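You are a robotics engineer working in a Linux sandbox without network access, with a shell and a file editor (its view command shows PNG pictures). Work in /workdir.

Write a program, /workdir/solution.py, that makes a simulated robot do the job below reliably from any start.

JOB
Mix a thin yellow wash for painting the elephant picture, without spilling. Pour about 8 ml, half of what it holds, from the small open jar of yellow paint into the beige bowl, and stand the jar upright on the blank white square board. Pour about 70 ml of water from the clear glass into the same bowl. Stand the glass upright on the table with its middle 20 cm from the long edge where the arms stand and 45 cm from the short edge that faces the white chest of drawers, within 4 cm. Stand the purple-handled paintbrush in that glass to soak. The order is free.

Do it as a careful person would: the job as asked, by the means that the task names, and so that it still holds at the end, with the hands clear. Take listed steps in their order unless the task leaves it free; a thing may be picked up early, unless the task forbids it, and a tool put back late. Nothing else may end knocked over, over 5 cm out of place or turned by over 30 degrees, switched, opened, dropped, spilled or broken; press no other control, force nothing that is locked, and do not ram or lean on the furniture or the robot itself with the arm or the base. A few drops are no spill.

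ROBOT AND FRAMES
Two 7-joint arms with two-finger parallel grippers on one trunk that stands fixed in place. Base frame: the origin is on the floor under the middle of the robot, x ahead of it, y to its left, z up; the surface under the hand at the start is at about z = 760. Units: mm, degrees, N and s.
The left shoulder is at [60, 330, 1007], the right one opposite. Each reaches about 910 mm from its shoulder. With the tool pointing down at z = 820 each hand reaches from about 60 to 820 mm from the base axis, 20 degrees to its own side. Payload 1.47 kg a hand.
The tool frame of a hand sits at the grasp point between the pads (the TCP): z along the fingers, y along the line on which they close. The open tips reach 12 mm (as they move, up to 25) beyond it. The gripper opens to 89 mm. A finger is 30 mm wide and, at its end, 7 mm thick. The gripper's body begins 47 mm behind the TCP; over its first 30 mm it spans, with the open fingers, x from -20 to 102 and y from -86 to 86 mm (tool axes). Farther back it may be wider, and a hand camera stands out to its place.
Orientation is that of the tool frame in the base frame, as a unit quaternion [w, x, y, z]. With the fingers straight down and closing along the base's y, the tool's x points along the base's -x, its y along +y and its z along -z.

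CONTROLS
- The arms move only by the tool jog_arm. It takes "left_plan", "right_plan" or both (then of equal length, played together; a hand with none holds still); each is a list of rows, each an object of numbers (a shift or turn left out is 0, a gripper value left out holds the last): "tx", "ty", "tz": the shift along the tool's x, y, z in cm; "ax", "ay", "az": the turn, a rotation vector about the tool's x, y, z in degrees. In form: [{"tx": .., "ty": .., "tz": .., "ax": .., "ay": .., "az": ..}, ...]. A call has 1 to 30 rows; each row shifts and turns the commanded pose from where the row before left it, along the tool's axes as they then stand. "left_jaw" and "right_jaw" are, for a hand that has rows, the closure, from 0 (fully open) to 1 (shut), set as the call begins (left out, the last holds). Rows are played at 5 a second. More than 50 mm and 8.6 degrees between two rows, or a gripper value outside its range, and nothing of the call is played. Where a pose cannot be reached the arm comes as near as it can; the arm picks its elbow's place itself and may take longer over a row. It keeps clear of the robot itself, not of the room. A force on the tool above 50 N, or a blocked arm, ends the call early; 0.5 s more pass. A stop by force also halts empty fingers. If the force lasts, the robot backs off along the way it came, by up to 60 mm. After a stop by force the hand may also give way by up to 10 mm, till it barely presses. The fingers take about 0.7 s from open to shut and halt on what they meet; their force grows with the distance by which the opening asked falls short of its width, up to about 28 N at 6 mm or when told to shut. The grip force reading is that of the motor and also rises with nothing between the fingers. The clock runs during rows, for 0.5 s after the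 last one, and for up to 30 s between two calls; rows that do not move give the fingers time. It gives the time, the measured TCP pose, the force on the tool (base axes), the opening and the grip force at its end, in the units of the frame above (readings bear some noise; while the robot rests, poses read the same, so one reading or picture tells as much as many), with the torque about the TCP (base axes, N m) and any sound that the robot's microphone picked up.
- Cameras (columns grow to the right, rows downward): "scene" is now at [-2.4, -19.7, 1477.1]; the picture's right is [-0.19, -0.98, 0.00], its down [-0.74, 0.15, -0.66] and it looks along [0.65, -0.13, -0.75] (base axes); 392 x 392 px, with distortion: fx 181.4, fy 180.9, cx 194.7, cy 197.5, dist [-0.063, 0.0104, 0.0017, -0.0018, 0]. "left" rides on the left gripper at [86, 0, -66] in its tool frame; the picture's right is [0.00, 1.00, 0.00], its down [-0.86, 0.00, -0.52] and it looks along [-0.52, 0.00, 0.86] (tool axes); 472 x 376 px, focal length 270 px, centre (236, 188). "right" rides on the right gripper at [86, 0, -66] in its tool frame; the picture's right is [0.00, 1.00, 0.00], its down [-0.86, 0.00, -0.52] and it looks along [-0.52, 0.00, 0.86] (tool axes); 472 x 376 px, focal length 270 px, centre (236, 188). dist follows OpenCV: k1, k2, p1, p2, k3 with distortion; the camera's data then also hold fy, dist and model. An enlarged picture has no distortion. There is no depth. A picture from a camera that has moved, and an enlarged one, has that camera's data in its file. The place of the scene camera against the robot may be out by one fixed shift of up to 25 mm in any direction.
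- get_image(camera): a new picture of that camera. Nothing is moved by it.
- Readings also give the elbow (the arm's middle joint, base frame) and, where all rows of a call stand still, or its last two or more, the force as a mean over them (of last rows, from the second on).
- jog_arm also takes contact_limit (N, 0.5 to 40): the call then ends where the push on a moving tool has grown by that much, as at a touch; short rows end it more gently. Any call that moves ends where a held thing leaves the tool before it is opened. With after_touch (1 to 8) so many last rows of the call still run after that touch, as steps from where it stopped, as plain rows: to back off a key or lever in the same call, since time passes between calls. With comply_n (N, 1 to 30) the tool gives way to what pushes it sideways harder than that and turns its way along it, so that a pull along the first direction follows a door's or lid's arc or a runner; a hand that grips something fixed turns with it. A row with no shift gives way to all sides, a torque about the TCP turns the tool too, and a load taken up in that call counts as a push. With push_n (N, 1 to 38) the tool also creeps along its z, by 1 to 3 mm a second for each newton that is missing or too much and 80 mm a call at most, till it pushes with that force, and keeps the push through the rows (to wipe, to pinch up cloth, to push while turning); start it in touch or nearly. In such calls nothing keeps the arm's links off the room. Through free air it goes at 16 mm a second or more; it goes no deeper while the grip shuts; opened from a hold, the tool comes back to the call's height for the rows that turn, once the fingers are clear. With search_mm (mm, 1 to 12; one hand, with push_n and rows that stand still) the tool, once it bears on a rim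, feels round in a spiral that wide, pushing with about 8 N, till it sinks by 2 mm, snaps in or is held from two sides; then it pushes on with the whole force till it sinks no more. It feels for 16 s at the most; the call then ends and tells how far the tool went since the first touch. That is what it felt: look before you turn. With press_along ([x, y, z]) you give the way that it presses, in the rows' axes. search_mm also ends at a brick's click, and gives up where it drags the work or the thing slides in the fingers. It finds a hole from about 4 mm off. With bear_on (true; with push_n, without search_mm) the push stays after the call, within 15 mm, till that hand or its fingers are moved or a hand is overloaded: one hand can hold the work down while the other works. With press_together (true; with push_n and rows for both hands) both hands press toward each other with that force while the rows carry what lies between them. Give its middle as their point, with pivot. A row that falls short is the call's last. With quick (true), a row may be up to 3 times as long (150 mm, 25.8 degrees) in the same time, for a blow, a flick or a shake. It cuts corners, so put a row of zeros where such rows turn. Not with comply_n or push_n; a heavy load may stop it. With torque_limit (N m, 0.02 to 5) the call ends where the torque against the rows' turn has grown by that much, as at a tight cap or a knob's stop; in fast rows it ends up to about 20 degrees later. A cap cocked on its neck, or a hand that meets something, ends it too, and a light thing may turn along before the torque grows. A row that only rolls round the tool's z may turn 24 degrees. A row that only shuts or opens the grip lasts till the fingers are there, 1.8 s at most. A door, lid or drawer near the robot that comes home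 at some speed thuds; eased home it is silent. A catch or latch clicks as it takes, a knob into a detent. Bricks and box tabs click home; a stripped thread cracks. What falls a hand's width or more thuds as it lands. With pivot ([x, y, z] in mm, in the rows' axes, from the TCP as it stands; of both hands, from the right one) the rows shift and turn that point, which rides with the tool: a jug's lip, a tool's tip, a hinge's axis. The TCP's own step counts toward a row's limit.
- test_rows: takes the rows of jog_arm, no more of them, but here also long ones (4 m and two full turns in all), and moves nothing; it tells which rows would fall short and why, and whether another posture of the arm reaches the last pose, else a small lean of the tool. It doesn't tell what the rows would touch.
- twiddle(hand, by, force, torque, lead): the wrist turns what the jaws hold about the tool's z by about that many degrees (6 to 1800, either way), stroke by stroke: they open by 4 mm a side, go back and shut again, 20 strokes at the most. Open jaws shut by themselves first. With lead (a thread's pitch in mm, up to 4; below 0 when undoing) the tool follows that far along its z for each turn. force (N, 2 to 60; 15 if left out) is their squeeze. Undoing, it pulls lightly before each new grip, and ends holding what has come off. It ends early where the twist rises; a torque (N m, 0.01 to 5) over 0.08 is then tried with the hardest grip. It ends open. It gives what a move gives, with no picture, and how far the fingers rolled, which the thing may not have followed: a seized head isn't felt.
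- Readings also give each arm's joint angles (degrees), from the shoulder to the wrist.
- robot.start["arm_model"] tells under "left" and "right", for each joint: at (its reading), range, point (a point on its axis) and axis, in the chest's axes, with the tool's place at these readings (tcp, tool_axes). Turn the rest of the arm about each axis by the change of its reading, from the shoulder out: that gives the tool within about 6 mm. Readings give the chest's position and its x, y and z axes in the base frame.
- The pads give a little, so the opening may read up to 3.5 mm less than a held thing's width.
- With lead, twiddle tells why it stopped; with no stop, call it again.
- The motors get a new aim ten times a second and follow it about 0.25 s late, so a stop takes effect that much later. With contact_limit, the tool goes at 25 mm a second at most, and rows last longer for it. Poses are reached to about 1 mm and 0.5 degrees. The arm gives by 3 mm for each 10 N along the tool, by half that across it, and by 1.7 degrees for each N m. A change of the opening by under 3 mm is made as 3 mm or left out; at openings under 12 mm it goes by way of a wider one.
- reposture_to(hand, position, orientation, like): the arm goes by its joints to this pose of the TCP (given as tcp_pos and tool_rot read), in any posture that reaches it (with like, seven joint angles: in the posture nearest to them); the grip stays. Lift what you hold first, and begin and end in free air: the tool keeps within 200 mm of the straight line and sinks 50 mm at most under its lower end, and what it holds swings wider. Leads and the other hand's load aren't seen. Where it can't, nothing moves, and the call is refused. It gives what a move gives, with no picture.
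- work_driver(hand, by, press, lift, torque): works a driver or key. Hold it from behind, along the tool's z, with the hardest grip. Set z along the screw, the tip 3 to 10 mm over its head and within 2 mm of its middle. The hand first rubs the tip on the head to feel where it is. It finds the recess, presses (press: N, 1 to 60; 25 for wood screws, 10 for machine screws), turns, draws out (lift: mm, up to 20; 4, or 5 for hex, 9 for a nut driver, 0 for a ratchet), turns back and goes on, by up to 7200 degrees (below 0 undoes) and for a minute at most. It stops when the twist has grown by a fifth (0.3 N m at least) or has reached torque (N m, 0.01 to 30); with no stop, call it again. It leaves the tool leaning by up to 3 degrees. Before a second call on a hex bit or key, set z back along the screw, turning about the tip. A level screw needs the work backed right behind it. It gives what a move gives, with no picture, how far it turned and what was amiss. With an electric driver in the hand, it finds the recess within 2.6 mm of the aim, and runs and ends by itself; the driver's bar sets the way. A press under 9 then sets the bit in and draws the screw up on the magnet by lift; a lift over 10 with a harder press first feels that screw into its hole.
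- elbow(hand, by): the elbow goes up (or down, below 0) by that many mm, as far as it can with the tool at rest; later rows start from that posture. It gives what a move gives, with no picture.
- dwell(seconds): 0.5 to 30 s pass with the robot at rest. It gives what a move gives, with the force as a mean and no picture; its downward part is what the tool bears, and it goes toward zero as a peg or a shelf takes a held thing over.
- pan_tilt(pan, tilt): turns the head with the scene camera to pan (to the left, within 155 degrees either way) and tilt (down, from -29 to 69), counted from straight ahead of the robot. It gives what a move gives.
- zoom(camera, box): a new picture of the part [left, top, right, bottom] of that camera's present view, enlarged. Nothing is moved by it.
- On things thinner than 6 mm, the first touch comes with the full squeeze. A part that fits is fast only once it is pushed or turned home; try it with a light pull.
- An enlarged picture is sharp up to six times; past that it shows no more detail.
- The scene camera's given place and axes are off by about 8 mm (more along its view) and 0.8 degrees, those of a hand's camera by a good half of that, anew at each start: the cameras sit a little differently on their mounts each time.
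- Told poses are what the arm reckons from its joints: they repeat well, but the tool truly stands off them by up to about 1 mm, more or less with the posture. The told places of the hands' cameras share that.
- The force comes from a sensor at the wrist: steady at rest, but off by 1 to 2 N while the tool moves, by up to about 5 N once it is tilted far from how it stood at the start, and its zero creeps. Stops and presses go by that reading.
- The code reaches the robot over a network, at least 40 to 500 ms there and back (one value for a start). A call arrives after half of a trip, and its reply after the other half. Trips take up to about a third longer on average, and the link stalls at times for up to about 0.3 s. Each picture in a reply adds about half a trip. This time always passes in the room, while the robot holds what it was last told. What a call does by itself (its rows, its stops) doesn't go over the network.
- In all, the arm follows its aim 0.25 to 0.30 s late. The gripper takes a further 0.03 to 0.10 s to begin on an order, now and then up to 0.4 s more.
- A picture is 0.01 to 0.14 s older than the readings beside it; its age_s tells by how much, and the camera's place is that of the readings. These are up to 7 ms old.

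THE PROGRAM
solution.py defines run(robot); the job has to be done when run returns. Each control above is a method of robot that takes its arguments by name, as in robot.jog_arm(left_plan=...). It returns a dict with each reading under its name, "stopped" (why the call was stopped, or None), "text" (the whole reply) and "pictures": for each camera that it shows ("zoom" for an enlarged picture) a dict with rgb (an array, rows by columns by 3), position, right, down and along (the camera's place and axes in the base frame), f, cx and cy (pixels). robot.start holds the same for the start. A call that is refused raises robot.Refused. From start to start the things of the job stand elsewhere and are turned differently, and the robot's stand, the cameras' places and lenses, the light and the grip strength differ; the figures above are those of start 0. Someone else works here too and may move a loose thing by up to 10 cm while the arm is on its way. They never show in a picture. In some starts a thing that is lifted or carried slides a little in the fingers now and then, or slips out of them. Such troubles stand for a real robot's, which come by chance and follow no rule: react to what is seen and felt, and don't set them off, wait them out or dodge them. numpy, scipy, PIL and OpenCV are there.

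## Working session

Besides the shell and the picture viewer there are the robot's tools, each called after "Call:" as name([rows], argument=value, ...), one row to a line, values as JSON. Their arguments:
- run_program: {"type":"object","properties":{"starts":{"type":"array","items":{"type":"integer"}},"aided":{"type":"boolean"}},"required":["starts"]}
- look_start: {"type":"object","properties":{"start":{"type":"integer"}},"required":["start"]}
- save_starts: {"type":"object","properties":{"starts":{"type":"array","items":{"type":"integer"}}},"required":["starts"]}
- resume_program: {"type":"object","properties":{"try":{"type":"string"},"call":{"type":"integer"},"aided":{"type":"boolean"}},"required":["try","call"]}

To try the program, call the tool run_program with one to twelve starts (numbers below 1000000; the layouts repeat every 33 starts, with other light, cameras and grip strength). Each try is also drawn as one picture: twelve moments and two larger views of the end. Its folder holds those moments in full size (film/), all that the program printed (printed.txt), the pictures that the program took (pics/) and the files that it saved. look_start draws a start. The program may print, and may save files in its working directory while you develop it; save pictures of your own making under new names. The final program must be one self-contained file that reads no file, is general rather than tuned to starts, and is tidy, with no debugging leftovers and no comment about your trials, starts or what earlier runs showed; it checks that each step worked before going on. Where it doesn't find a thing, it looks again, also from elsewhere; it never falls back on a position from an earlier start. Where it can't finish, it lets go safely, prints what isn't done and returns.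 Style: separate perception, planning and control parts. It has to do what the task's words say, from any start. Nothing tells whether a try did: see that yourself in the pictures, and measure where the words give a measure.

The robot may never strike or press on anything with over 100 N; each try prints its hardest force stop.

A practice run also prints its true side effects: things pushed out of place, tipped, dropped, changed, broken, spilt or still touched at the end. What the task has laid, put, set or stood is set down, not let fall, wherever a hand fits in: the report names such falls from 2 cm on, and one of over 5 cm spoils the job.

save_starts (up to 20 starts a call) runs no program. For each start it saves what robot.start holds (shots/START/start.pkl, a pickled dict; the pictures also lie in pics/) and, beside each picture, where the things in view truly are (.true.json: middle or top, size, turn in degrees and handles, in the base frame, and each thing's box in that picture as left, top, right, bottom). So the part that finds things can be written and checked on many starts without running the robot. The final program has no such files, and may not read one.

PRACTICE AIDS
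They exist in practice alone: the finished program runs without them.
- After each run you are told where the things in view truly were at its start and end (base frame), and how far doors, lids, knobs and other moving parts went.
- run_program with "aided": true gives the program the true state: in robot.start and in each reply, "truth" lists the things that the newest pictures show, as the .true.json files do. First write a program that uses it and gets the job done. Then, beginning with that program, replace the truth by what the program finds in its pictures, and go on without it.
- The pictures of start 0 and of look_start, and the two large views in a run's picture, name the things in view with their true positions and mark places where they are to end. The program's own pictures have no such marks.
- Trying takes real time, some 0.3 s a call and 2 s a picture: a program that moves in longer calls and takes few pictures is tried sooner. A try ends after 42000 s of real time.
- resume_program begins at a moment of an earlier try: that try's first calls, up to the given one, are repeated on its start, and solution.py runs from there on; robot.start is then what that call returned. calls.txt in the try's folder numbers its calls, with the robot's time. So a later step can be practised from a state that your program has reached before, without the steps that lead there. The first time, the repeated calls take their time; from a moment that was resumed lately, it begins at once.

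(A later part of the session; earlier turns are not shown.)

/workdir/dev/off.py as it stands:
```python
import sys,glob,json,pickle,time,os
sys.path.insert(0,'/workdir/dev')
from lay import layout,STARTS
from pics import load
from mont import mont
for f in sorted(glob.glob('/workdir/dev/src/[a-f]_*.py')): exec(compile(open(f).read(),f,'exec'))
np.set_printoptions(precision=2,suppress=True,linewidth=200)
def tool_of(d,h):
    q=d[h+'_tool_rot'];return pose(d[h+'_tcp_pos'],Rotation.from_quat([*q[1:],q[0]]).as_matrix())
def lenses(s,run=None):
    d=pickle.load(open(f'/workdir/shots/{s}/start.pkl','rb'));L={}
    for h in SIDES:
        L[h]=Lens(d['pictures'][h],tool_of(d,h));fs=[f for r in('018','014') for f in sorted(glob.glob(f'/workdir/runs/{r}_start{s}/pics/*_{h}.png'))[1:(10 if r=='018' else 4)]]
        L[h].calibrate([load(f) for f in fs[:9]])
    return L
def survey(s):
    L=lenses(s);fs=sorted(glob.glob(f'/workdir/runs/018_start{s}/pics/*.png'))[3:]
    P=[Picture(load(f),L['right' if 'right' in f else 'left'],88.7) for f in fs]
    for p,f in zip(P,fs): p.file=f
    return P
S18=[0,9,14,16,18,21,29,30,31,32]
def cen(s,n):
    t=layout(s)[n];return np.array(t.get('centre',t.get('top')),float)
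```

```bash
cd /workdir && cat dev/src/e_kin.py dev/src/f_plan.py
```

```text
# ----------------------------------------------------------------------------------------
# Planning: the arms and the room
# ----------------------------------------------------------------------------------------

class Kinematics:
    """One arm's joints, worked out for many postures at once."""

    TURN_WEIGHT = 300.0

    def __init__(self, model, chest):
        self.zero = np.array(model["at"], float)
        self.low, self.high = np.array(model["range"], float).T
        self.points = apply(chest, model["point"])
        self.axes = unit(model["axis"]) @ chest[:3, :3].T
        self.tool = chest @ pose(model["tcp"], np.array(model["tool_axes"]).T)
        self.skews = np.array([np.cross(np.eye(3), axis) for axis in self.axes])
        self.shoulder = self.points[0]

    def forward(self, joints):
        """Tool poses, and a point on and the axis of each joint."""
        angles = np.radians(joints - self.zero)[..., None, None]
        turns = np.eye(3) + np.sin(angles) * self.skews + (1 - np.cos(angles)) * (self.skews @ self.skews)
        chain = np.tile(np.eye(4), (len(joints), 1, 1))
        points, axes = np.empty((2, len(joints), 7, 3))
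        for i, point in enumerate(self.points):
            points[:, i] = chain[:, :3, :3] @ point + chain[:, :3, 3]
            axes[:, i] = chain[:, :3, :3] @ self.axes[i]
            chain[:, :3, :3] = chain[:, :3, :3] @ turns[:, i]
            chain[:, :3, 3] = points[:, i] - chain[:, :3, :3] @ point
        return chain @ self.tool, points, axes

    def bones(self, joints):
        """Points along the arm, from the shoulder to the hand, for postures in an array of any shape."""
        tools, points, _ = self.forward(joints.reshape(-1, 7))
        shoulder, elbow, wrist = points[:, 0], points[:, 3], points[:, 5]
        hand = apply(tools, [(0.0, 0.0, -240.0), (0.0, 0.0, -150.0), (30.0, 0.0, -60.0)])
        arm = np.concatenate([np.linspace(shoulder, elbow, 3, endpoint=False), np.linspace(elbow, wrist, 5)])
        return np.hstack([np.swapaxes(arm, 0, 1), hand]).reshape(joints.shape[:-1] + (-1, 3))

    def step(self, joints, goals, free=np.ones(7)):
        """Joints after the smallest change toward the goals, and how far off they were before."""
        tools, points, axes = self.forward(joints)
        turn = np.radians(rotation_vector(goals[:, :3, :3] @ np.swapaxes(tools[:, :3, :3], 1, 2)))
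        error = np.hstack([goals[:, :3, 3] - tools[:, :3, 3], turn * self.TURN_WEIGHT])
        columns = np.dstack([np.cross(axes, tools[:, None, :3, 3] - points), axes * self.TURN_WEIGHT])
        columns *= free[:, None]
        normal = np.swapaxes(columns, 1, 2) @ columns + 25.0 * np.eye(6)
        change = np.degrees(columns @ np.linalg.solve(normal, error[..., None]))[..., 0]
        change /= np.maximum(1.0, np.abs(change).max(axis=1, keepdims=True) / 15.0)
        return np.clip(joints + change, self.low + 1.0, self.high - 1.0), np.linalg.norm(error, axis=1)

    def postures(self, goals, swings=(0.0,)):
        """Distinct elbow-up postures that reach the goals, and the index of the goal of each."""
        seeds = [[0.0, 20.0, swing, 100.0, twist, 55.0, -twist] for swing in swings for twist in (0, -90, 90)]
        index = np.repeat(np.arange(len(goals)), len(seeds))
        joints = np.tile(seeds, (len(goals), 1))
        reach = goals[index, :3, 3] - 200.0 * goals[index, :3, 2] - self.shoulder
        joints[:, 0] = np.degrees(np.arctan2(reach[:, 1], reach[:, 0])) * np.sign(self.axes[0, 2])
        for _ in range(35):
            joints, error = self.step(joints, goals[index], free=np.array([1, 1, 0, 1, 1, 1, 1.0]))
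        good = error < 0.5
        _, first = np.unique(np.column_stack([index, np.round(joints / 5.0)])[good], axis=0, return_index=True)
        return joints[good][first], index[good][first]

    def strain(self, joints):
        """Zero for an easy posture, about one at a joint limit or a singular posture."""
        room = np.minimum(joints - self.low, self.high - joints).min(axis=1)
        swing = np.abs(np.sin(np.radians(joints[:, 1])) * np.sin(np.radians(joints[:, 2])))
        return (np.maximum(0.0, 1.0 - (room - 3.0) / 22.0) ** 2
                + np.maximum(0.0, 1.0 - (joints[:, 3] - 30.0) / 20.0) ** 2
                + 0.5 * np.maximum(0.0, 1.0 - np.abs(joints[:, 5]) / 30.0) ** 2
                + 0.3 * swing ** 2)

    def follow(self, joints, routes):
        """Plays straight legs through the routes' poses; gives the postures on the way and a cost."""
        start = self.forward(joints)[0]
        track, worst, travel = [joints], self.strain(joints), np.zeros(len(joints))
        for goal in np.swapaxes(routes, 0, 1):
            length, angle = gap(start, goal)
            count = int(max(length.max() / 25.0, angle.max() / 5.0)) + 1
            for goals in between(start, goal, np.arange(1, count + 1) / count):
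                for _ in range(3):
                    joints, error = self.step(joints, goals)
                stride = np.abs(joints - track[-1]).max(axis=1)
                haste = np.maximum(0.0, stride / 12.0 - 1.0)
                worst = np.maximum(worst, np.where(error > 5.0, np.inf, self.strain(joints) + haste))
                travel += stride
                track.append(joints)
            start = goal
        return np.swapaxes(track, 0, 1), 3.0 * worst + travel / 500.0


def box_points(xs, ys, zs, spacing):
    """Points on the faces of a box."""
    lines = [np.linspace(low, high, math.ceil(abs(high - low) / spacing) + 1) for low, high in (xs, ys, zs)]
    points = np.stack(np.meshgrid(*lines, indexing="ij"), axis=-1)
    faces = np.ones(points.shape[:3], bool)
    faces[1:-1, 1:-1, 1:-1] = False
    return points[faces]


@lru_cache
def gripper_points(opening):
    """The outside of the gripper, its camera and its wrist, in the tool's frame."""
    pad, tip = opening / 2.0, fingertip(opening)
    knuckle = max(pad + 42.0, 60.0)
    finger = np.vstack([box_points((-15.0, 16.0), (pad, pad + 8.0), (tip - 15.0, tip), 11.0),
                        box_points((-15.0, 16.0), (pad, pad + 20.0), (tip - 45.0, tip - 30.0), 16.0)])
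    return np.vstack([finger, finger * (1.0, -1.0, 1.0),
                      box_points((-20.0, 20.0), (-knuckle, knuckle), (-77.0, -47.0), 21.0),
                      box_points((40.0, 102.0), (-45.0, 45.0), (-95.0, -47.0), 24.0),
                      box_points((-38.0, 38.0), (-60.0, 60.0), (-150.0, -95.0), 28.0),
                      box_points((-45.0, 45.0), (-45.0, 45.0), (-280.0, -175.0), 35.0)])


class Relief:
    """The heights of all that stands on the table, grown by a margin."""

    STEP, ORIGIN, CELLS = 4.0, np.array([0.0, -1000.0]), np.array([350, 500])

    def __init__(self, points, margin):
        heights = np.zeros(self.CELLS, np.float32)
        np.maximum.at(heights, self.cells(points), points[:, 2])
        offsets = self.STEP * np.arange(-(margin // self.STEP), margin // self.STEP + 1)
        squares = margin ** 2 - offsets ** 2 - offsets[:, None] ** 2
        grown = ndimage.grey_dilation(heights, footprint=squares >= 0, structure=np.sqrt(np.abs(squares)))
        self.heights = np.maximum(grown, TABLE + 2.0)

    def cells(self, points):
        cells = np.clip(np.rint((points[..., :2] - self.ORIGIN) / self.STEP), 0, self.CELLS - 1).astype(int)
        return cells[..., 0], cells[..., 1]

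    def shortfall(self, tools, shape):
        """How far each of these poses has to rise for a shape, given in its frame, to be clear."""
        points = apply(np.array(tools), shape)
        return np.maximum(0.0, (self.heights[self.cells(points)] - points[..., 2]).max(axis=-1))


class Room:
    """What is known of the table: the places of the job's things, and raised points for all else."""

    RADII = {"jar": JAR_RADIUS, "glass": GLASS_RADIUS + 2.0, "bowl": BOWL_RADIUS + 2.0}

    def __init__(self):
        self.clutter = np.empty((0, 3))
        self.places = {}
        self.glass_goal = None
        self.water = None
        self.brush_grips = []
        self.brush_yaw = None

    def forget(self, places, radius, top):
        """Drops the raised points around these places, which belong to one of the job's things."""
        distances = cKDTree(np.array(places)[:, :2]).query(self.clutter[:, :2])[0]
        self.clutter = self.clutter[(distances > radius) | (self.clutter[:, 2] > top)]

    def set_clutter(self, points):
        self.clutter = points
        for name, radius in self.RADII.items():
            if name in self.places:
                self.forget([self.places[name]], radius + 15.0, self.places[name][2] + 15.0)

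    def points(self, without):
        discs = [circle(self.places[name], UP, ring, 100) for name, radius in self.RADII.items()
                 if name in self.places and name not in without for ring in np.arange(radius, 0.0, -4.0)]
        if self.brush_yaw is not None and "glass" in self.places:
            foot = tilted(self.places["glass"] - GLASS_DEPTH * UP - 22.0 * heading(self.brush_yaw), self.brush_yaw, 35.0)
            discs.append(apply(foot, np.outer(np.arange(100.0, BRUSH_LENGTH, 3.0), UP)))
        return np.vstack([self.clutter, *discs])

# ----------------------------------------------------------------------------------------
# Planning: grasps, pours and routes
# ----------------------------------------------------------------------------------------

TRANSIT, BRUSH_TRANSIT = TABLE + 240.0, TABLE + 330.0
STAND_OFF = 120.0
BRUSH_OPENING, BRUSH_LEAN = 22.0, 32.0
TRUNK = np.linspace((0.0, 0.0, 900.0), (0.0, 0.0, 1500.0), 7)


@dataclass(frozen=True)
class Vessel:
    """A thing to pour from. Its frame sits in the middle of its mouth, with z along it."""

    name: str
    radius: float
    lip: float
    height: float
    opening: float
    widths: tuple
    safe_tilt: float
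    last_tilt: float

    def grip(self, pitch):
        """The tool's pose in this frame for the deepest grasp that clears both the table and the palm."""
        sine, cosine = math.sin(math.radians(pitch)), math.cos(math.radians(pitch))
        short = min(11.0, self.radius / 2.0)
        depth = min(self.height - 7.0 - fingertip(2.0 * self.radius) * sine - 15.0 * cosine,
                    (40.0 - (self.radius - short) * cosine) / sine)
        return hand_pose((-short, 0.0, -depth), 0.0, pitch)

    def held_shape(self, hold):
        """The gripper with this vessel in it, in the tool's frame."""
        rings = [circle((0.0, 0.0, -self.height), UP, share * self.radius, 12) for share in (0.5, 1.0)]
        return np.vstack([gripper_points(2.0 * self.radius), apply(np.linalg.inv(hold), np.vstack(rings))])


JAR = Vessel("jar", JAR_RADIUS, 12.0, JAR_HEIGHT, 50.0, (20.0, 36.0), 45.0, 120.0)
GLASS = Vessel("glass", GLASS_RADIUS + 1.0, GLASS_RADIUS, GLASS_HEIGHT, FULL_OPENING, (60.0, 76.0), 30.0, 75.0)


def water_at_level(level):
    """The water in the upright glass when its surface is this far below the rim."""
    depths = np.linspace(level, GLASS_DEPTH, 50)
    return float(np.mean(math.pi * glass_inner_radius(depths) ** 2) * (GLASS_DEPTH - level) / 1000.0)


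def water_at_tilt(tilt):
    """The most water that the glass holds at this tilt."""
    depths = (np.arange(100) + 0.5) * GLASS_DEPTH / 100.0
    radii = glass_inner_radius(depths)
    angles = np.arccos(np.clip((GLASS_MOUTH_RADIUS - depths / math.tan(math.radians(tilt))) / radii, -1.0, 1.0))
    return float(np.mean(radii ** 2 * (angles - np.sin(angles) * np.cos(angles))) * GLASS_DEPTH / 1000.0)


def tilt_that_leaves(water):
    return brentq(lambda tilt: water_at_tilt(tilt) - np.clip(water, 15.0, 200.0), 5.0, 85.0)


def viewpoint(target, yaw, elevation, distance):
    """The tool's pose at which its camera looks along yaw and down by elevation at the target."""
    axes = hand_pose(np.zeros(3), yaw, elevation - 31.1)[:3, :3]
    eye = target - distance * tilted(np.zeros(3), yaw, elevation)[:3, 0]
    return pose(eye - axes @ NOMINAL_MOUNT[:3, 3], axes)


def raised_to(tool, z):
    return moved(tool, max(0.0, z - tool[2, 3]) * UP)


class Pour:
    """The tool's poses while a vessel tips about its lip over the bowl, as low as the room allows."""

    PAST_MIDDLE = 5.0

    def __init__(self, vessel, hold, bowl, yaw, relief):
        self.yaw = yaw
        self.lip = at_height(bowl, TABLE + BOWL_HEIGHT) + self.PAST_MIDDLE * heading(yaw)
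        self.lip_to_tool = pose((-vessel.lip, 0.0, 0.0)) @ hold
        self.tilts = np.arange(0.0, vessel.last_tilt + 1.0, 5.0)
        wall = np.radians(np.maximum(85.0 - self.tilts, 0.0))
        overhang = np.minimum(vessel.height * np.cos(wall), BOWL_RADIUS + self.PAST_MIDDLE + 4.0)
        self.heights = np.maximum(overhang * np.tan(wall), 10.0) + np.interp(self.tilts, (0.0, 40.0), (16.0, 6.0))
        lift = relief.shortfall(self.poses(self.tilts), gripper_points(2.0 * vessel.radius))
        self.heights += ndimage.uniform_filter1d(ndimage.maximum_filter1d(lift, 3), 3)
        self.approach = moved(self.poses([0.0])[0], 10.0 * UP - STAND_OFF * heading(yaw))

    def poses(self, tilts):
        return [tilted(self.lip + np.interp(tilt, self.tilts, self.heights) * UP, self.yaw, tilt) @ self.lip_to_tool
                for tilt in tilts]

    def sweep(self, first, last):
        return self.poses(np.linspace(first, last, math.ceil(abs(last - first) / 5.0) + 1))


@dataclass
class Leg:
    """One stage of a plan: the carry that leads to it and the tool's poses in it."""

    carry: list
    poses: list
    yaw: float
    cost: float


@dataclass
class Plan:
    """The stages chosen so far; hold is the tool's pose in the frame of the thing that it holds."""

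    tool: np.ndarray
    hold: np.ndarray
    track: np.ndarray
    cost: float = 0.0
    legs: tuple = ()

    def route(self):
        return [tool for leg in self.legs for tool in leg.carry + leg.poses]


class Planner:
    """Chooses one arm's grasps and routes, stage by stage, so that the later stages stay within reach."""

    def __init__(self, kinematics, room, other_bones, without=()):
        self.kinematics = kinematics
        self.others = cKDTree(np.vstack([np.reshape(other_bones, (-1, 3)), TRUNK]))
        self.tight, self.near, self.wide = (Relief(room.points(without), margin) for margin in (4.0, 12.0, 24.0))

    def crowding(self, tracks):
        """A cost for postures near the other arm or the trunk, or with the wrist low over things or the elbow far back."""
        bones = self.kinematics.bones(tracks)[..., 2:, :]
        distance = self.others.query(bones, distance_upper_bound=280.0)[0].min(axis=(1, 2))
        low = (self.wide.heights[self.wide.cells(bones[..., :-2, :])] - bones[..., :-2, 2]).max(axis=(1, 2))
        behind = np.maximum(0.0, -bones[..., 0].min(axis=(1, 2))) / 100.0
        return np.where((distance < 170.0) | (low > -35.0), np.inf, np.maximum(0.0, 7.0 - distance / 40.0) + behind)

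    def nearness(self, tools, shape):
        """A cost for poses at which the shape comes near other things; infinite where it would touch."""
        tight, near, wide = (relief.shortfall(tools, shape).max() for relief in (self.tight, self.near, self.wide))
        return math.inf if tight > 8.0 else tight + min(1.5, near / 10.0) + min(0.5, wide / 40.0)

    def carry(self, start, end, shape):
        """Up, across and down from one pose to another, no higher than what lies between requires."""
        level = max(start[2, 3], end[2, 3])
        length, angle = gap(start, end)
        path = between(raised_to(start, level), raised_to(end, level), np.linspace(0, 1, int(length / 15 + angle / 6) + 2))
        level += self.wide.shortfall(path, shape).max()
        return [raised_to(start, level), raised_to(end, level), end]

    def starts(self, tools, holds, costs):
        """Plans that begin at these poses, in each posture that reaches them."""
        if not len(tools):
            return []
        joints, index = self.kinematics.postures(np.array(tools), (-35.0, 0.0, 35.0))
        return [Plan(tools[i], holds[i], posture[None], costs[i]) for posture, i in zip(joints, index)]

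    def search(self, plans, *stages):
        """The best plans that lead through all the stages, best first; stage(planner, plan) gives the legs to try."""
        for stage, width in zip(stages, (80, 16, 10)):
            options = [(plan, leg) for plan in plans for leg in stage(self, plan) if leg.cost < math.inf]
            if not options:
                return []
            tracks, costs = self.kinematics.follow(np.array([plan.track[-1] for plan, _ in options]),
                                                   np.array([leg.carry + leg.poses for _, leg in options]))
            costs += self.crowding(tracks[:, ::2]) + [plan.cost + leg.cost for plan, leg in options]
            plans = [Plan(leg.poses[-1], plan.hold, np.vstack([plan.track, track]), cost, plan.legs + (leg,))
                     for (plan, leg), track, cost in zip(options, tracks, costs) if cost < math.inf]
            plans = sorted(plans, key=lambda plan: plan.cost)[:width]
        return plans

    def posture_for(self, tools):
        """The first of these poses that is easily reached, with a posture for it; None if there is none."""
        plans = self.starts(tools, tools, 0.15 * np.arange(len(tools)))
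        plans = self.search(plans, lambda _, plan: [Leg([], [plan.tool], 0.0, abs(plan.track[0, 4]) / 300.0)])
        return (plans[0].tool, plans[0].track[0]) if plans else None

    def yaws(self, place, spread, step):
        return bearing(place - self.kinematics.shoulder) + np.arange(-spread, spread + 1.0, step)

    def grasp_vessel(self, vessel, frame, *later):
        """Plans whose first leg goes from above down to a grasp of the vessel at this frame."""
        def grasp(_, plan):
            yaw = bearing(plan.tool[:3, 2])
            upright = tilted(frame[:3, 3], yaw)
            tool = frame_along(frame[:3, 3], frame[:3, 2], upright[:3, 1]) @ plan.hold
            hover = moved(tool, (42.0 - plan.hold[2, 3]) * frame[:3, 2])
            lifted = moved(upright @ plan.hold, 35.0 * UP)
            cost = self.nearness([hover, tool, lifted], gripper_points(vessel.opening))
            yield Leg([hover], [tool, lifted], yaw, cost)

        options = [(yaw, pitch) for yaw in self.yaws(frame[:3, 3], 60.0, 10.0) for pitch in range(30, 56, 5)]
        tools = [hand_pose(at_height(frame[:3, 3], TRANSIT), yaw, pitch) for yaw, pitch in options]
        return self.search(self.starts(tools, [vessel.grip(pitch) for _, pitch in options],
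                                       [(pitch - 30.0) / 25.0 for _, pitch in options]), grasp, *later)

    def pours(self, plan, vessel, bowl):
        shape = vessel.held_shape(plan.hold)
        for yaw in self.yaws(bowl, 120.0, 20.0):
            if abs(wrap(yaw - bearing(plan.tool[:3, 2]))) < 165.0:
                pour = Pour(vessel, plan.hold, bowl, yaw, self.near)
                carry = self.carry(plan.tool, pour.approach, shape)
                poses = pour.poses(vessel.last_tilt * np.array([0.0, 0.5, 1.0, 0.5, 0.0])) + [pour.approach]
                blocked = self.near.shortfall([pour.approach], shape)[0] > 0.0
                yield Leg(carry, poses, yaw, math.inf if blocked else pour.heights[-4] / 60.0 + carry[0][2, 3] / 150.0 - 5.5)

    def set_downs(self, plan, vessel, places):
        """Ways to stand the vessel on one of these places; the first place is the best."""
        shape = vessel.held_shape(plan.hold)
        for yaw in bearing(plan.tool[:3, 2]) + np.arange(-160.0, 161.0, 20.0):
            for place in places:
                tool = tilted(place + vessel.height * UP, yaw) @ plan.hold
                above = moved(tool, 60.0 * UP)
                cost = self.nearness([tool, above], gripper_points(vessel.opening)) + self.nearness([moved(tool, 4.0 * UP)], shape)
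                if cost < math.inf:
                    approach = moved(above, -STAND_OFF * heading(yaw))
                    approach = moved(approach, self.wide.shortfall([approach], shape)[0] * UP)
                    yield Leg(self.carry(plan.tool, approach, shape), [above, tool, raised_to(tool, TRANSIT - 40.0), above],
                              yaw, cost + apart(place, places[0]) / 10.0)
                    break

    def grasp_brush(self, brush, distances, glass):
        """Plans that go down over the brush's handle, at one of these distances from its tip, if the arm also reaches the glass."""
        def grasp(_, plan):
            tool = brush @ plan.hold
            hover = moved(tool, 45.0 * UP)
            yield Leg([hover], [tool, hover], 0.0, self.nearness([moved(tool, 12.0 * UP), hover], gripper_points(BRUSH_OPENING)))

        tools = [hand_pose(at_height(apply(brush, (0.0, 0.0, distance)), TABLE + fingertip(BRUSH_OPENING)),
                           bearing(brush[:3, 2]), 90.0) for distance in distances]
        plans = self.search(self.starts([raised_to(tool, TRANSIT) for tool in tools],
                                        [np.linalg.inv(brush) @ tool for tool in tools], 0.5 * np.arange(len(tools))), grasp)
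        return [replace(plan, cost=plan.cost + later.cost) for plan in plans[:1] for later in self.insertions(glass, plan.hold)[:1]]

    def insertions(self, glass, hold):
        """Plans that begin high over the glass and lower the brush into it."""
        def lower(_, plan):
            yaw = bearing(plan.tool[:3, 2])
            poses = insertion_poses(glass, yaw, hold)
            yield Leg([plan.tool, poses[0]], poses[1:], yaw, self.nearness(poses, gripper_points(BRUSH_OPENING)))

        tools = [raised_to(insertion_poses(glass, yaw, hold)[0], BRUSH_TRANSIT) for yaw in np.arange(-180.0, 180.0, 20.0)]
        return self.search(self.starts(tools, [hold] * len(tools), np.zeros(len(tools))), lower)

    def watch(self, target, yaw):
        """A pose and a posture from which to see the upright plane along yaw through the target, or None."""
        views = [(abs(turn) / 40.0 + abs(elevation - 35.0) / 25.0, viewpoint(target, yaw + side + turn, elevation, distance))
                 for side in (-90.0, 90.0) for turn in (-40.0, -20.0, 0.0, 20.0, 40.0)
                 for elevation in (35.0, 48.0) for distance in (330.0, 400.0)]
        views = [(cost, tool) for cost, tool in views if tool[2, 3] >= TRANSIT - 20.0]
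        plans = self.search(self.starts([tool for _, tool in views], [None] * len(views), [cost for cost, _ in views]),
                            lambda _, plan: [Leg([], [plan.tool], 0.0, 0.0)])
        return (plans[0].tool, plans[0].track[0]) if plans else None


def insertion_poses(glass, yaw, hold):
    """Tool poses with the brush's tip over the glass, in its mouth and at its floor, and for backing away."""
    tips = (glass + 45.0 * UP, glass + 8.0 * UP, glass - (GLASS_DEPTH - 3.0) * UP - 18.0 * heading(yaw))
    poses = [tilted(tip, yaw, BRUSH_LEAN) @ hold for tip in tips]
    return poses + [poses[-1] @ pose((0.0, 0.0, -70.0))]
```

```bash
cd /workdir && cat dev/src/g_hand.py dev/src/z_dev.py dev/rl.py dev/ed.py
```

```text
# ----------------------------------------------------------------------------------------
# Control: the arms
# ----------------------------------------------------------------------------------------

class Trouble(Exception):
    """A step did not go as planned."""


class Refusal(Trouble):
    """The robot would not begin a move."""


class Slipped(Trouble):
    """The held thing has left the fingers."""


@dataclass
class Load:
    """What a hand holds: the tool's pose in the thing's frame and at the grasp, and the opening that frees it."""

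    name: str
    hold: np.ndarray
    origin: np.ndarray
    opening: float


class Hand:
    """One arm with its gripper and camera."""

    ROWS_PER_SECOND, ROWS_PER_CALL = 5.0, 28
    REST_JOINTS = np.array([-60.0, -10.0, 0.0, 100.0, 0.0, 80.0, 0.0])

    def __init__(self, robot, side):
        start = robot.start
        self.robot, self.side = robot, side
        self.kinematics = Kinematics(start["arm_model"][side],
                                     pose(start["chest position"], np.array(start["chest axes"]).T))
        self.read(start)
        self.lens = Lens(start["pictures"][side], self.tool)
        self.load = None
        self.rest = self.kinematics.forward(self.REST_JOINTS[None])[0][0]

    def read(self, reply):
        w, x, y, z = reply[f"{self.side}_tool_rot"]
        self.tool = pose(reply[f"{self.side}_tcp_pos"], Rotation.from_quat([x, y, z, w]).as_matrix())
        self.joints = np.array(reply[f"{self.side}_joint angles"], float)
        self.opening = reply[f"{self.side}_gripper_width"]

    def call(self, control, **arguments):
        """Runs a control; tells whether it ended at an expected touch."""
        try:
            reply = getattr(self.robot, control)(**arguments)
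        except self.robot.Refused as refusal:
            raise Refusal(f"the {self.side} arm refused a move: {refusal}") from refusal
        self.read(reply)
        stop = reply["stopped"] or ""
        if self.load and ("left the tool" in stop or self.opening < 2.0):
            raise Slipped(f"the {self.load.name} slipped out of the fingers")
        if stop and "contact_limit" not in arguments:
            raise Trouble(f"the {self.side} arm stopped: {stop}")
        return bool(stop)

    def rows(self, poses):
        """The argument that takes this hand through these poses, one to a row."""
        steps = np.linalg.inv([self.tool, *poses[:-1]]) @ poses
        values = np.hstack([steps[:, :3, 3] / 10.0, rotation_vector(steps[:, :3, :3])]).tolist()
        return {f"{self.side}_plan": [dict(zip(("tx", "ty", "tz", "ax", "ay", "az"), row)) for row in values]}

    def reaches(self, poses):
        """Asks the robot whether the arm gets through these poses; of a very long way, the first part counts."""
        path = np.array([self.tool, *poses])
        lengths, angles = map(np.cumsum, gap(path[:-1], path[1:]))
        try:
            reply = self.robot.test_rows(**self.rows(path[1:][(lengths < 3900.0) & (angles < 700.0)]))
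        except self.robot.Refused:
            return False
        return "every row is in reach" in reply["text"]

    def play(self, poses, **options):
        """Goes through these poses, one to a row, and rests on the last."""
        if self.call("jog_arm", **self.rows([*poses, poses[-1], poses[-1]]), **options):
            return True
        length, angle = gap(self.tool, poses[-1])
        if length > 10.0 or angle > 5.0:
            raise Trouble(f"the {self.side} arm fell short of a pose")
        return False

    def glide(self, *goals, speed=110.0, turn_rate=28.0, **options):
        """Goes smoothly through these poses; tells whether a touch ended the way early."""
        path = np.array([self.tool, *goals])
        lengths, angles = gap(path[:-1], path[1:])
        if lengths.sum() < 0.7 and angles.sum() < 0.5:
            return False
        times = np.r_[0.0, np.cumsum(np.maximum(lengths / speed, angles / turn_rate) + 1e-6)]
        rows = max(2, math.ceil(times[-1] * self.ROWS_PER_SECOND * math.pi / 2.0))
        calls = math.ceil(rows / self.ROWS_PER_CALL)
        eased = (1.0 - np.cos(np.linspace(0.0, math.pi, math.ceil(rows / calls) + 1)[1:])) / 2.0
        for call in range(calls):
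            marks = np.interp((call + eased) / calls * times[-1], times, np.arange(len(path)))
            legs = np.minimum(marks.astype(int), len(path) - 2)
            if self.play([between(path[leg], path[leg + 1], [mark - leg])[0] for leg, mark in zip(legs, marks)], **options):
                return True
        return False

    def follow(self, goals, **options):
        """Goes to each of these poses in turn, coming to rest at each."""
        for goal in goals:
            self.glide(goal, **options)

    def feel(self, goal, speed, slack):
        """Goes gently to a pose, unless something holds it up; a touch sooner than slack is tried twice."""
        for _ in range(4):
            before = self.tool
            if not self.glide(goal, speed=speed, contact_limit=3.5):
                return False
            if gap(self.tool, goal)[0] < slack or gap(self.tool, before)[0] < 2.0:
                break
        return True

    def lower_onto(self, tool):
        """Feels its way down to where the tool is expected to bear on something; tells whether it does."""
        self.glide(moved(tool, 28.0 * UP), speed=45.0)
        return self.feel(moved(tool, -14.0 * UP), 12.0, 18.0)

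    def release(self):
        load, self.load = self.load, None
        self.jaws(load.opening)

    def let_go(self):
        """Lowers whatever is still in the fingers until it bears on something, and opens them."""
        load, self.load = self.load, None
        try:
            if self.opening > 2.0:
                self.feel(pose(at_height(self.tool[:3, 3], TABLE), self.tool[:3, :3]), 15.0, 0.0)
        finally:
            self.jaws(load.opening)

    def take_back(self):
        """Levels the load and carries it back to where it was picked up."""
        origin, above = self.load.origin, raised_to(self.tool, TRANSIT)
        turn = rotation((bearing(self.tool[:3, 1]) - bearing(origin[:3, 1])) * UP)
        self.follow([above, pose(above[:3, 3], turn @ origin[:3, :3]), raised_to(origin, TRANSIT), moved(origin, 35.0 * UP)])

    def jaws(self, opening):
        if abs(opening - self.opening) > 2.0:
            self.call("jog_arm", **{f"{self.side}_plan": [{"tx": 0.0}] * 7,
                                    f"{self.side}_jaw": 1.0 - opening / FULL_OPENING})

    def wait(self, seconds):
        self.call("dwell", seconds=seconds)

    def swing(self, tool, joints):
        """Goes to a pose and a posture by the joints or, where the robot refuses that, straight to the pose."""
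        if np.abs(self.joints - joints).max() > 3.0:
            x, y, z, w = Rotation.from_matrix(tool[:3, :3]).as_quat().tolist()
            try:
                self.call("reposture_to", hand=self.side, position=tool[:3, 3].tolist(), orientation=[w, x, y, z],
                          like=joints.tolist())
            except Refusal:
                if not self.reaches([tool]):
                    raise
        self.glide(tool)

    def travel(self, tool, joints):
        """Takes the empty hand to a pose and a posture, well above the things on the table."""
        self.glide(raised_to(self.tool, TRANSIT), speed=150.0)
        self.jaws(FULL_OPENING)
        try:
            self.swing(tool, joints)
        except Refusal:
            self.swing(self.rest, self.REST_JOINTS)
            self.swing(tool, joints)

    def park(self):
        if gap(self.tool, self.rest)[0] > 20.0:
            self.travel(self.rest, self.REST_JOINTS)

    def snapshot(self):
        return self.robot.get_image(camera=self.side)["pictures"][self.side]

    def picture(self):
        return Picture(self.snapshot(), self.lens, self.opening)

    def close_up(self, point, radius):
        """An enlarged picture of what lies within this radius of a point."""
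        lens, local = self.lens, apply(np.linalg.inv(self.tool), point)
        half = lens.size * np.clip(radius * lens.focal / apply(np.linalg.inv(lens.mount), local)[2] / lens.size[1], 0.09, 0.5)
        middle = np.clip(lens.pixels(lens.mount, local), half, lens.size - half)
        reply = self.robot.zoom(camera=self.side, box=[*(middle - half).tolist(), *(middle + half).tolist()])
        return Picture(reply["pictures"]["zoom"], lens, self.opening)


# ---- DEV ONLY ----
import time as _time, traceback as _tb, json as _json, pickle as _pickle, sys as _sys
_LOG, _MOV = open("log.txt", "w"), open("moves.txt", "w")
_T = {"clock": 0.0, "truth": {}, "pics": 2, "calls": 0}
_NAMES = dict(jar='paint jar', glass='rinsing glass', bowl='bead bowl', board='blank board', brush='flat paintbrush')
np.set_printoptions(precision=1, suppress=True, linewidth=220)


def _fmt(v):
    if isinstance(v, np.ndarray):
        return f"{v[:3, 3]}z{np.round(v[:3, 2], 2).tolist()}" if v.shape == (4, 4) else str(v) if v.size < 10 else f"array{v.shape}"
    if isinstance(v, float): return f"{v:.2f}"
    if isinstance(v, Hand): return v.side
    if isinstance(v, Vessel): return v.name
    if isinstance(v, Plan): return f"Plan(cost {v.cost:.1f} yaws {[round(l.yaw) for l in v.legs]} pitch {90 - lean(-v.legs[0].poses[0][:3, 2]) if v.legs else 0:.0f} q6 {abs(v.track[:, 5]).min():.0f})"
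    if isinstance(v, (tuple, list)): return "(" + ", ".join(map(_fmt, v[:5])) + ")"
    if isinstance(v, (str, int, bool, type(None), dict)): return str(v)
    return type(v).__name__


def _log(*a):
    print(f"[{_T['clock']:6.1f} c{_T['calls']} p{_T['pics']}]", *a, file=_LOG, flush=True)


class _Robot:
    def __init__(self, robot):
        self._r, self.start, self.Refused = robot, robot.start, robot.Refused

    def __getattr__(self, name):
        def call(**kw):
            _T["calls"] += 1
            try: r = getattr(self._r, name)(**kw)
            except self.Refused as e:
                _log("  REFUSED", name, {k: np.round(v, 2).tolist() if k != "hand" else v for k, v in kw.items() if "plan" not in k}, e)
                _T["calls"] -= 1
                raise
            side = kw.get("hand") or ("left" if "left_plan" in kw else "right" if "right_plan" in kw else None)
            if side and "left_tcp_pos" in r:
                print(_T["calls"], r["clock"], name, side, r[side + "_tcp_pos"], np.round(r[side + "_joint angles"]), r[side + "_gripper_width"], r[side + "_force"],
                      r["text"].split("\n")[0][:200] if "short" in r["text"] else "", file=_MOV, flush=True)
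            _T["clock"] = r.get("clock", _T["clock"])
            _T["pics"] += len(r.get("pictures") or {})
            for t in r.get("truth") or []:
                if t["name"] != "paint jar" or t is [u for u in r["truth"] if u["name"] == "paint jar"][0] and (
                        "paint jar" not in _T["truth"] or t["size"] == _T["truth"]["paint jar"]["size"]): _T["truth"][t["name"]] = t
            if name == "test_rows" and "every row" not in r["text"]: _log("  TEST", r["text"][:400].replace("\n", " | "))
            if r.get("stopped"): _log("  STOP", name, r["stopped"][-90:])
            return r
        return call


def _watch(owner, name):
    old = owner[name] if isinstance(owner, dict) else getattr(owner, name)

    def new(*a, **k):
        args = a if isinstance(owner, dict) else a[1:]
        try:
            r = old(*a, **k)
        except Exception as e:
            _log(name, _fmt(args), "RAISED", repr(e))
            raise
        extra = ""
        for x in args:
            key = x.name if isinstance(x, Vessel) else x
            if isinstance(key, str) and _NAMES.get(key) in _T["truth"]:
                t = _T["truth"][_NAMES[key]]
                extra = f" | true {t.get('centre', t.get('top'))} tilt {t.get('tilt')}"
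            if isinstance(x, Hand) and x.load: extra += f" w {x.opening} hold {_fmt(x.load.hold)}"
        _log(name, _fmt(args), "->", _fmt(r), extra)
        return r
    if isinstance(owner, dict): owner[name] = new
    else: setattr(owner, name, new)


for _o, _ns in ((Scout, "survey measure locate"), (Hand, "reaches"), (Job, "choose way_on pick_up check_hold look_ahead bring_to_bowl pour_paint pour_water set_down pick_up_brush stand_brush paint_is_done water_is_done brush_is_done make_safe"),
                (globals(), "measure_paint measure_glass measure_jar tilt_that_leaves find_table_corner measure_held_brush measure_standing_brush free_grips")):
    for _n in _ns.split():
        if isinstance(_o, dict) and _n in _o or hasattr(_o, _n): _watch(_o, _n)


def run(robot):
    t0 = _time.process_time()
    job = Job(_Robot(robot))
    try:
        print("undone", job.run())
    except Exception:
        _tb.print_exc(file=_LOG); _LOG.flush()
        print("CRASH", _tb.format_exc()[-400:])
    _pickle.dump(dict(places=job.room.places, clutter=job.room.clutter, goal=job.room.glass_goal,
                      lenses={h.side: vars(h.lens) for h in job.hands}), open("state.pkl", "wb"))
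    print(f"paint {job.paint:.1f} water {job.water:.0f} clock {_T['clock']:.0f} calls {_T['calls']} pics {_T['pics']} cpu {_time.process_time() - t0:.0f}")
exec(open('/workdir/dev/off.py').read())
import re
def state(run):
    st=pickle.load(open(f'/workdir/runs/{run}/state.pkl','rb'));L={}
    for h in SIDES:
        L[h]=Lens.__new__(Lens);vars(L[h]).update(st['lenses'][h])
    return st,L
def files(run): return sorted(glob.glob(f'/workdir/runs/{run}/pics/*.png'),key=lambda f:int(os.path.basename(f).split('_')[0]))[3:]
def pic(run,p,side=None,w=88.7):
    """p = the log's p-number of the picture"""
    f=files(run)[p-3];side=side or ('left' if 'left' in os.path.basename(f) else 'right')
    P=Picture(load(f),state(run)[1][side],w);P.file=f;return P
def show_colour(c):
    l,r,y=(np.nan_to_num(c[...,i]) for i in range(3));g=l+y/3-r/2
    return (np.exp(np.dstack([l-2*y/3,g,g+r]))-12).clip(0,255).astype('uint8')
def sub(f,a,b):
    s=open('/workdir/dev/src/'+f).read();assert s.count(a)==1,(f,a,s.count(a));open('/workdir/dev/src/'+f,'w').write(s.replace(a,b))
def span(f,a,b,new):
    s=open('/workdir/dev/src/'+f).read();i=s.index(a);j=s.index(b,i) if b else len(s);open('/workdir/dev/src/'+f,'w').write(s[:i]+new+s[j:])
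```

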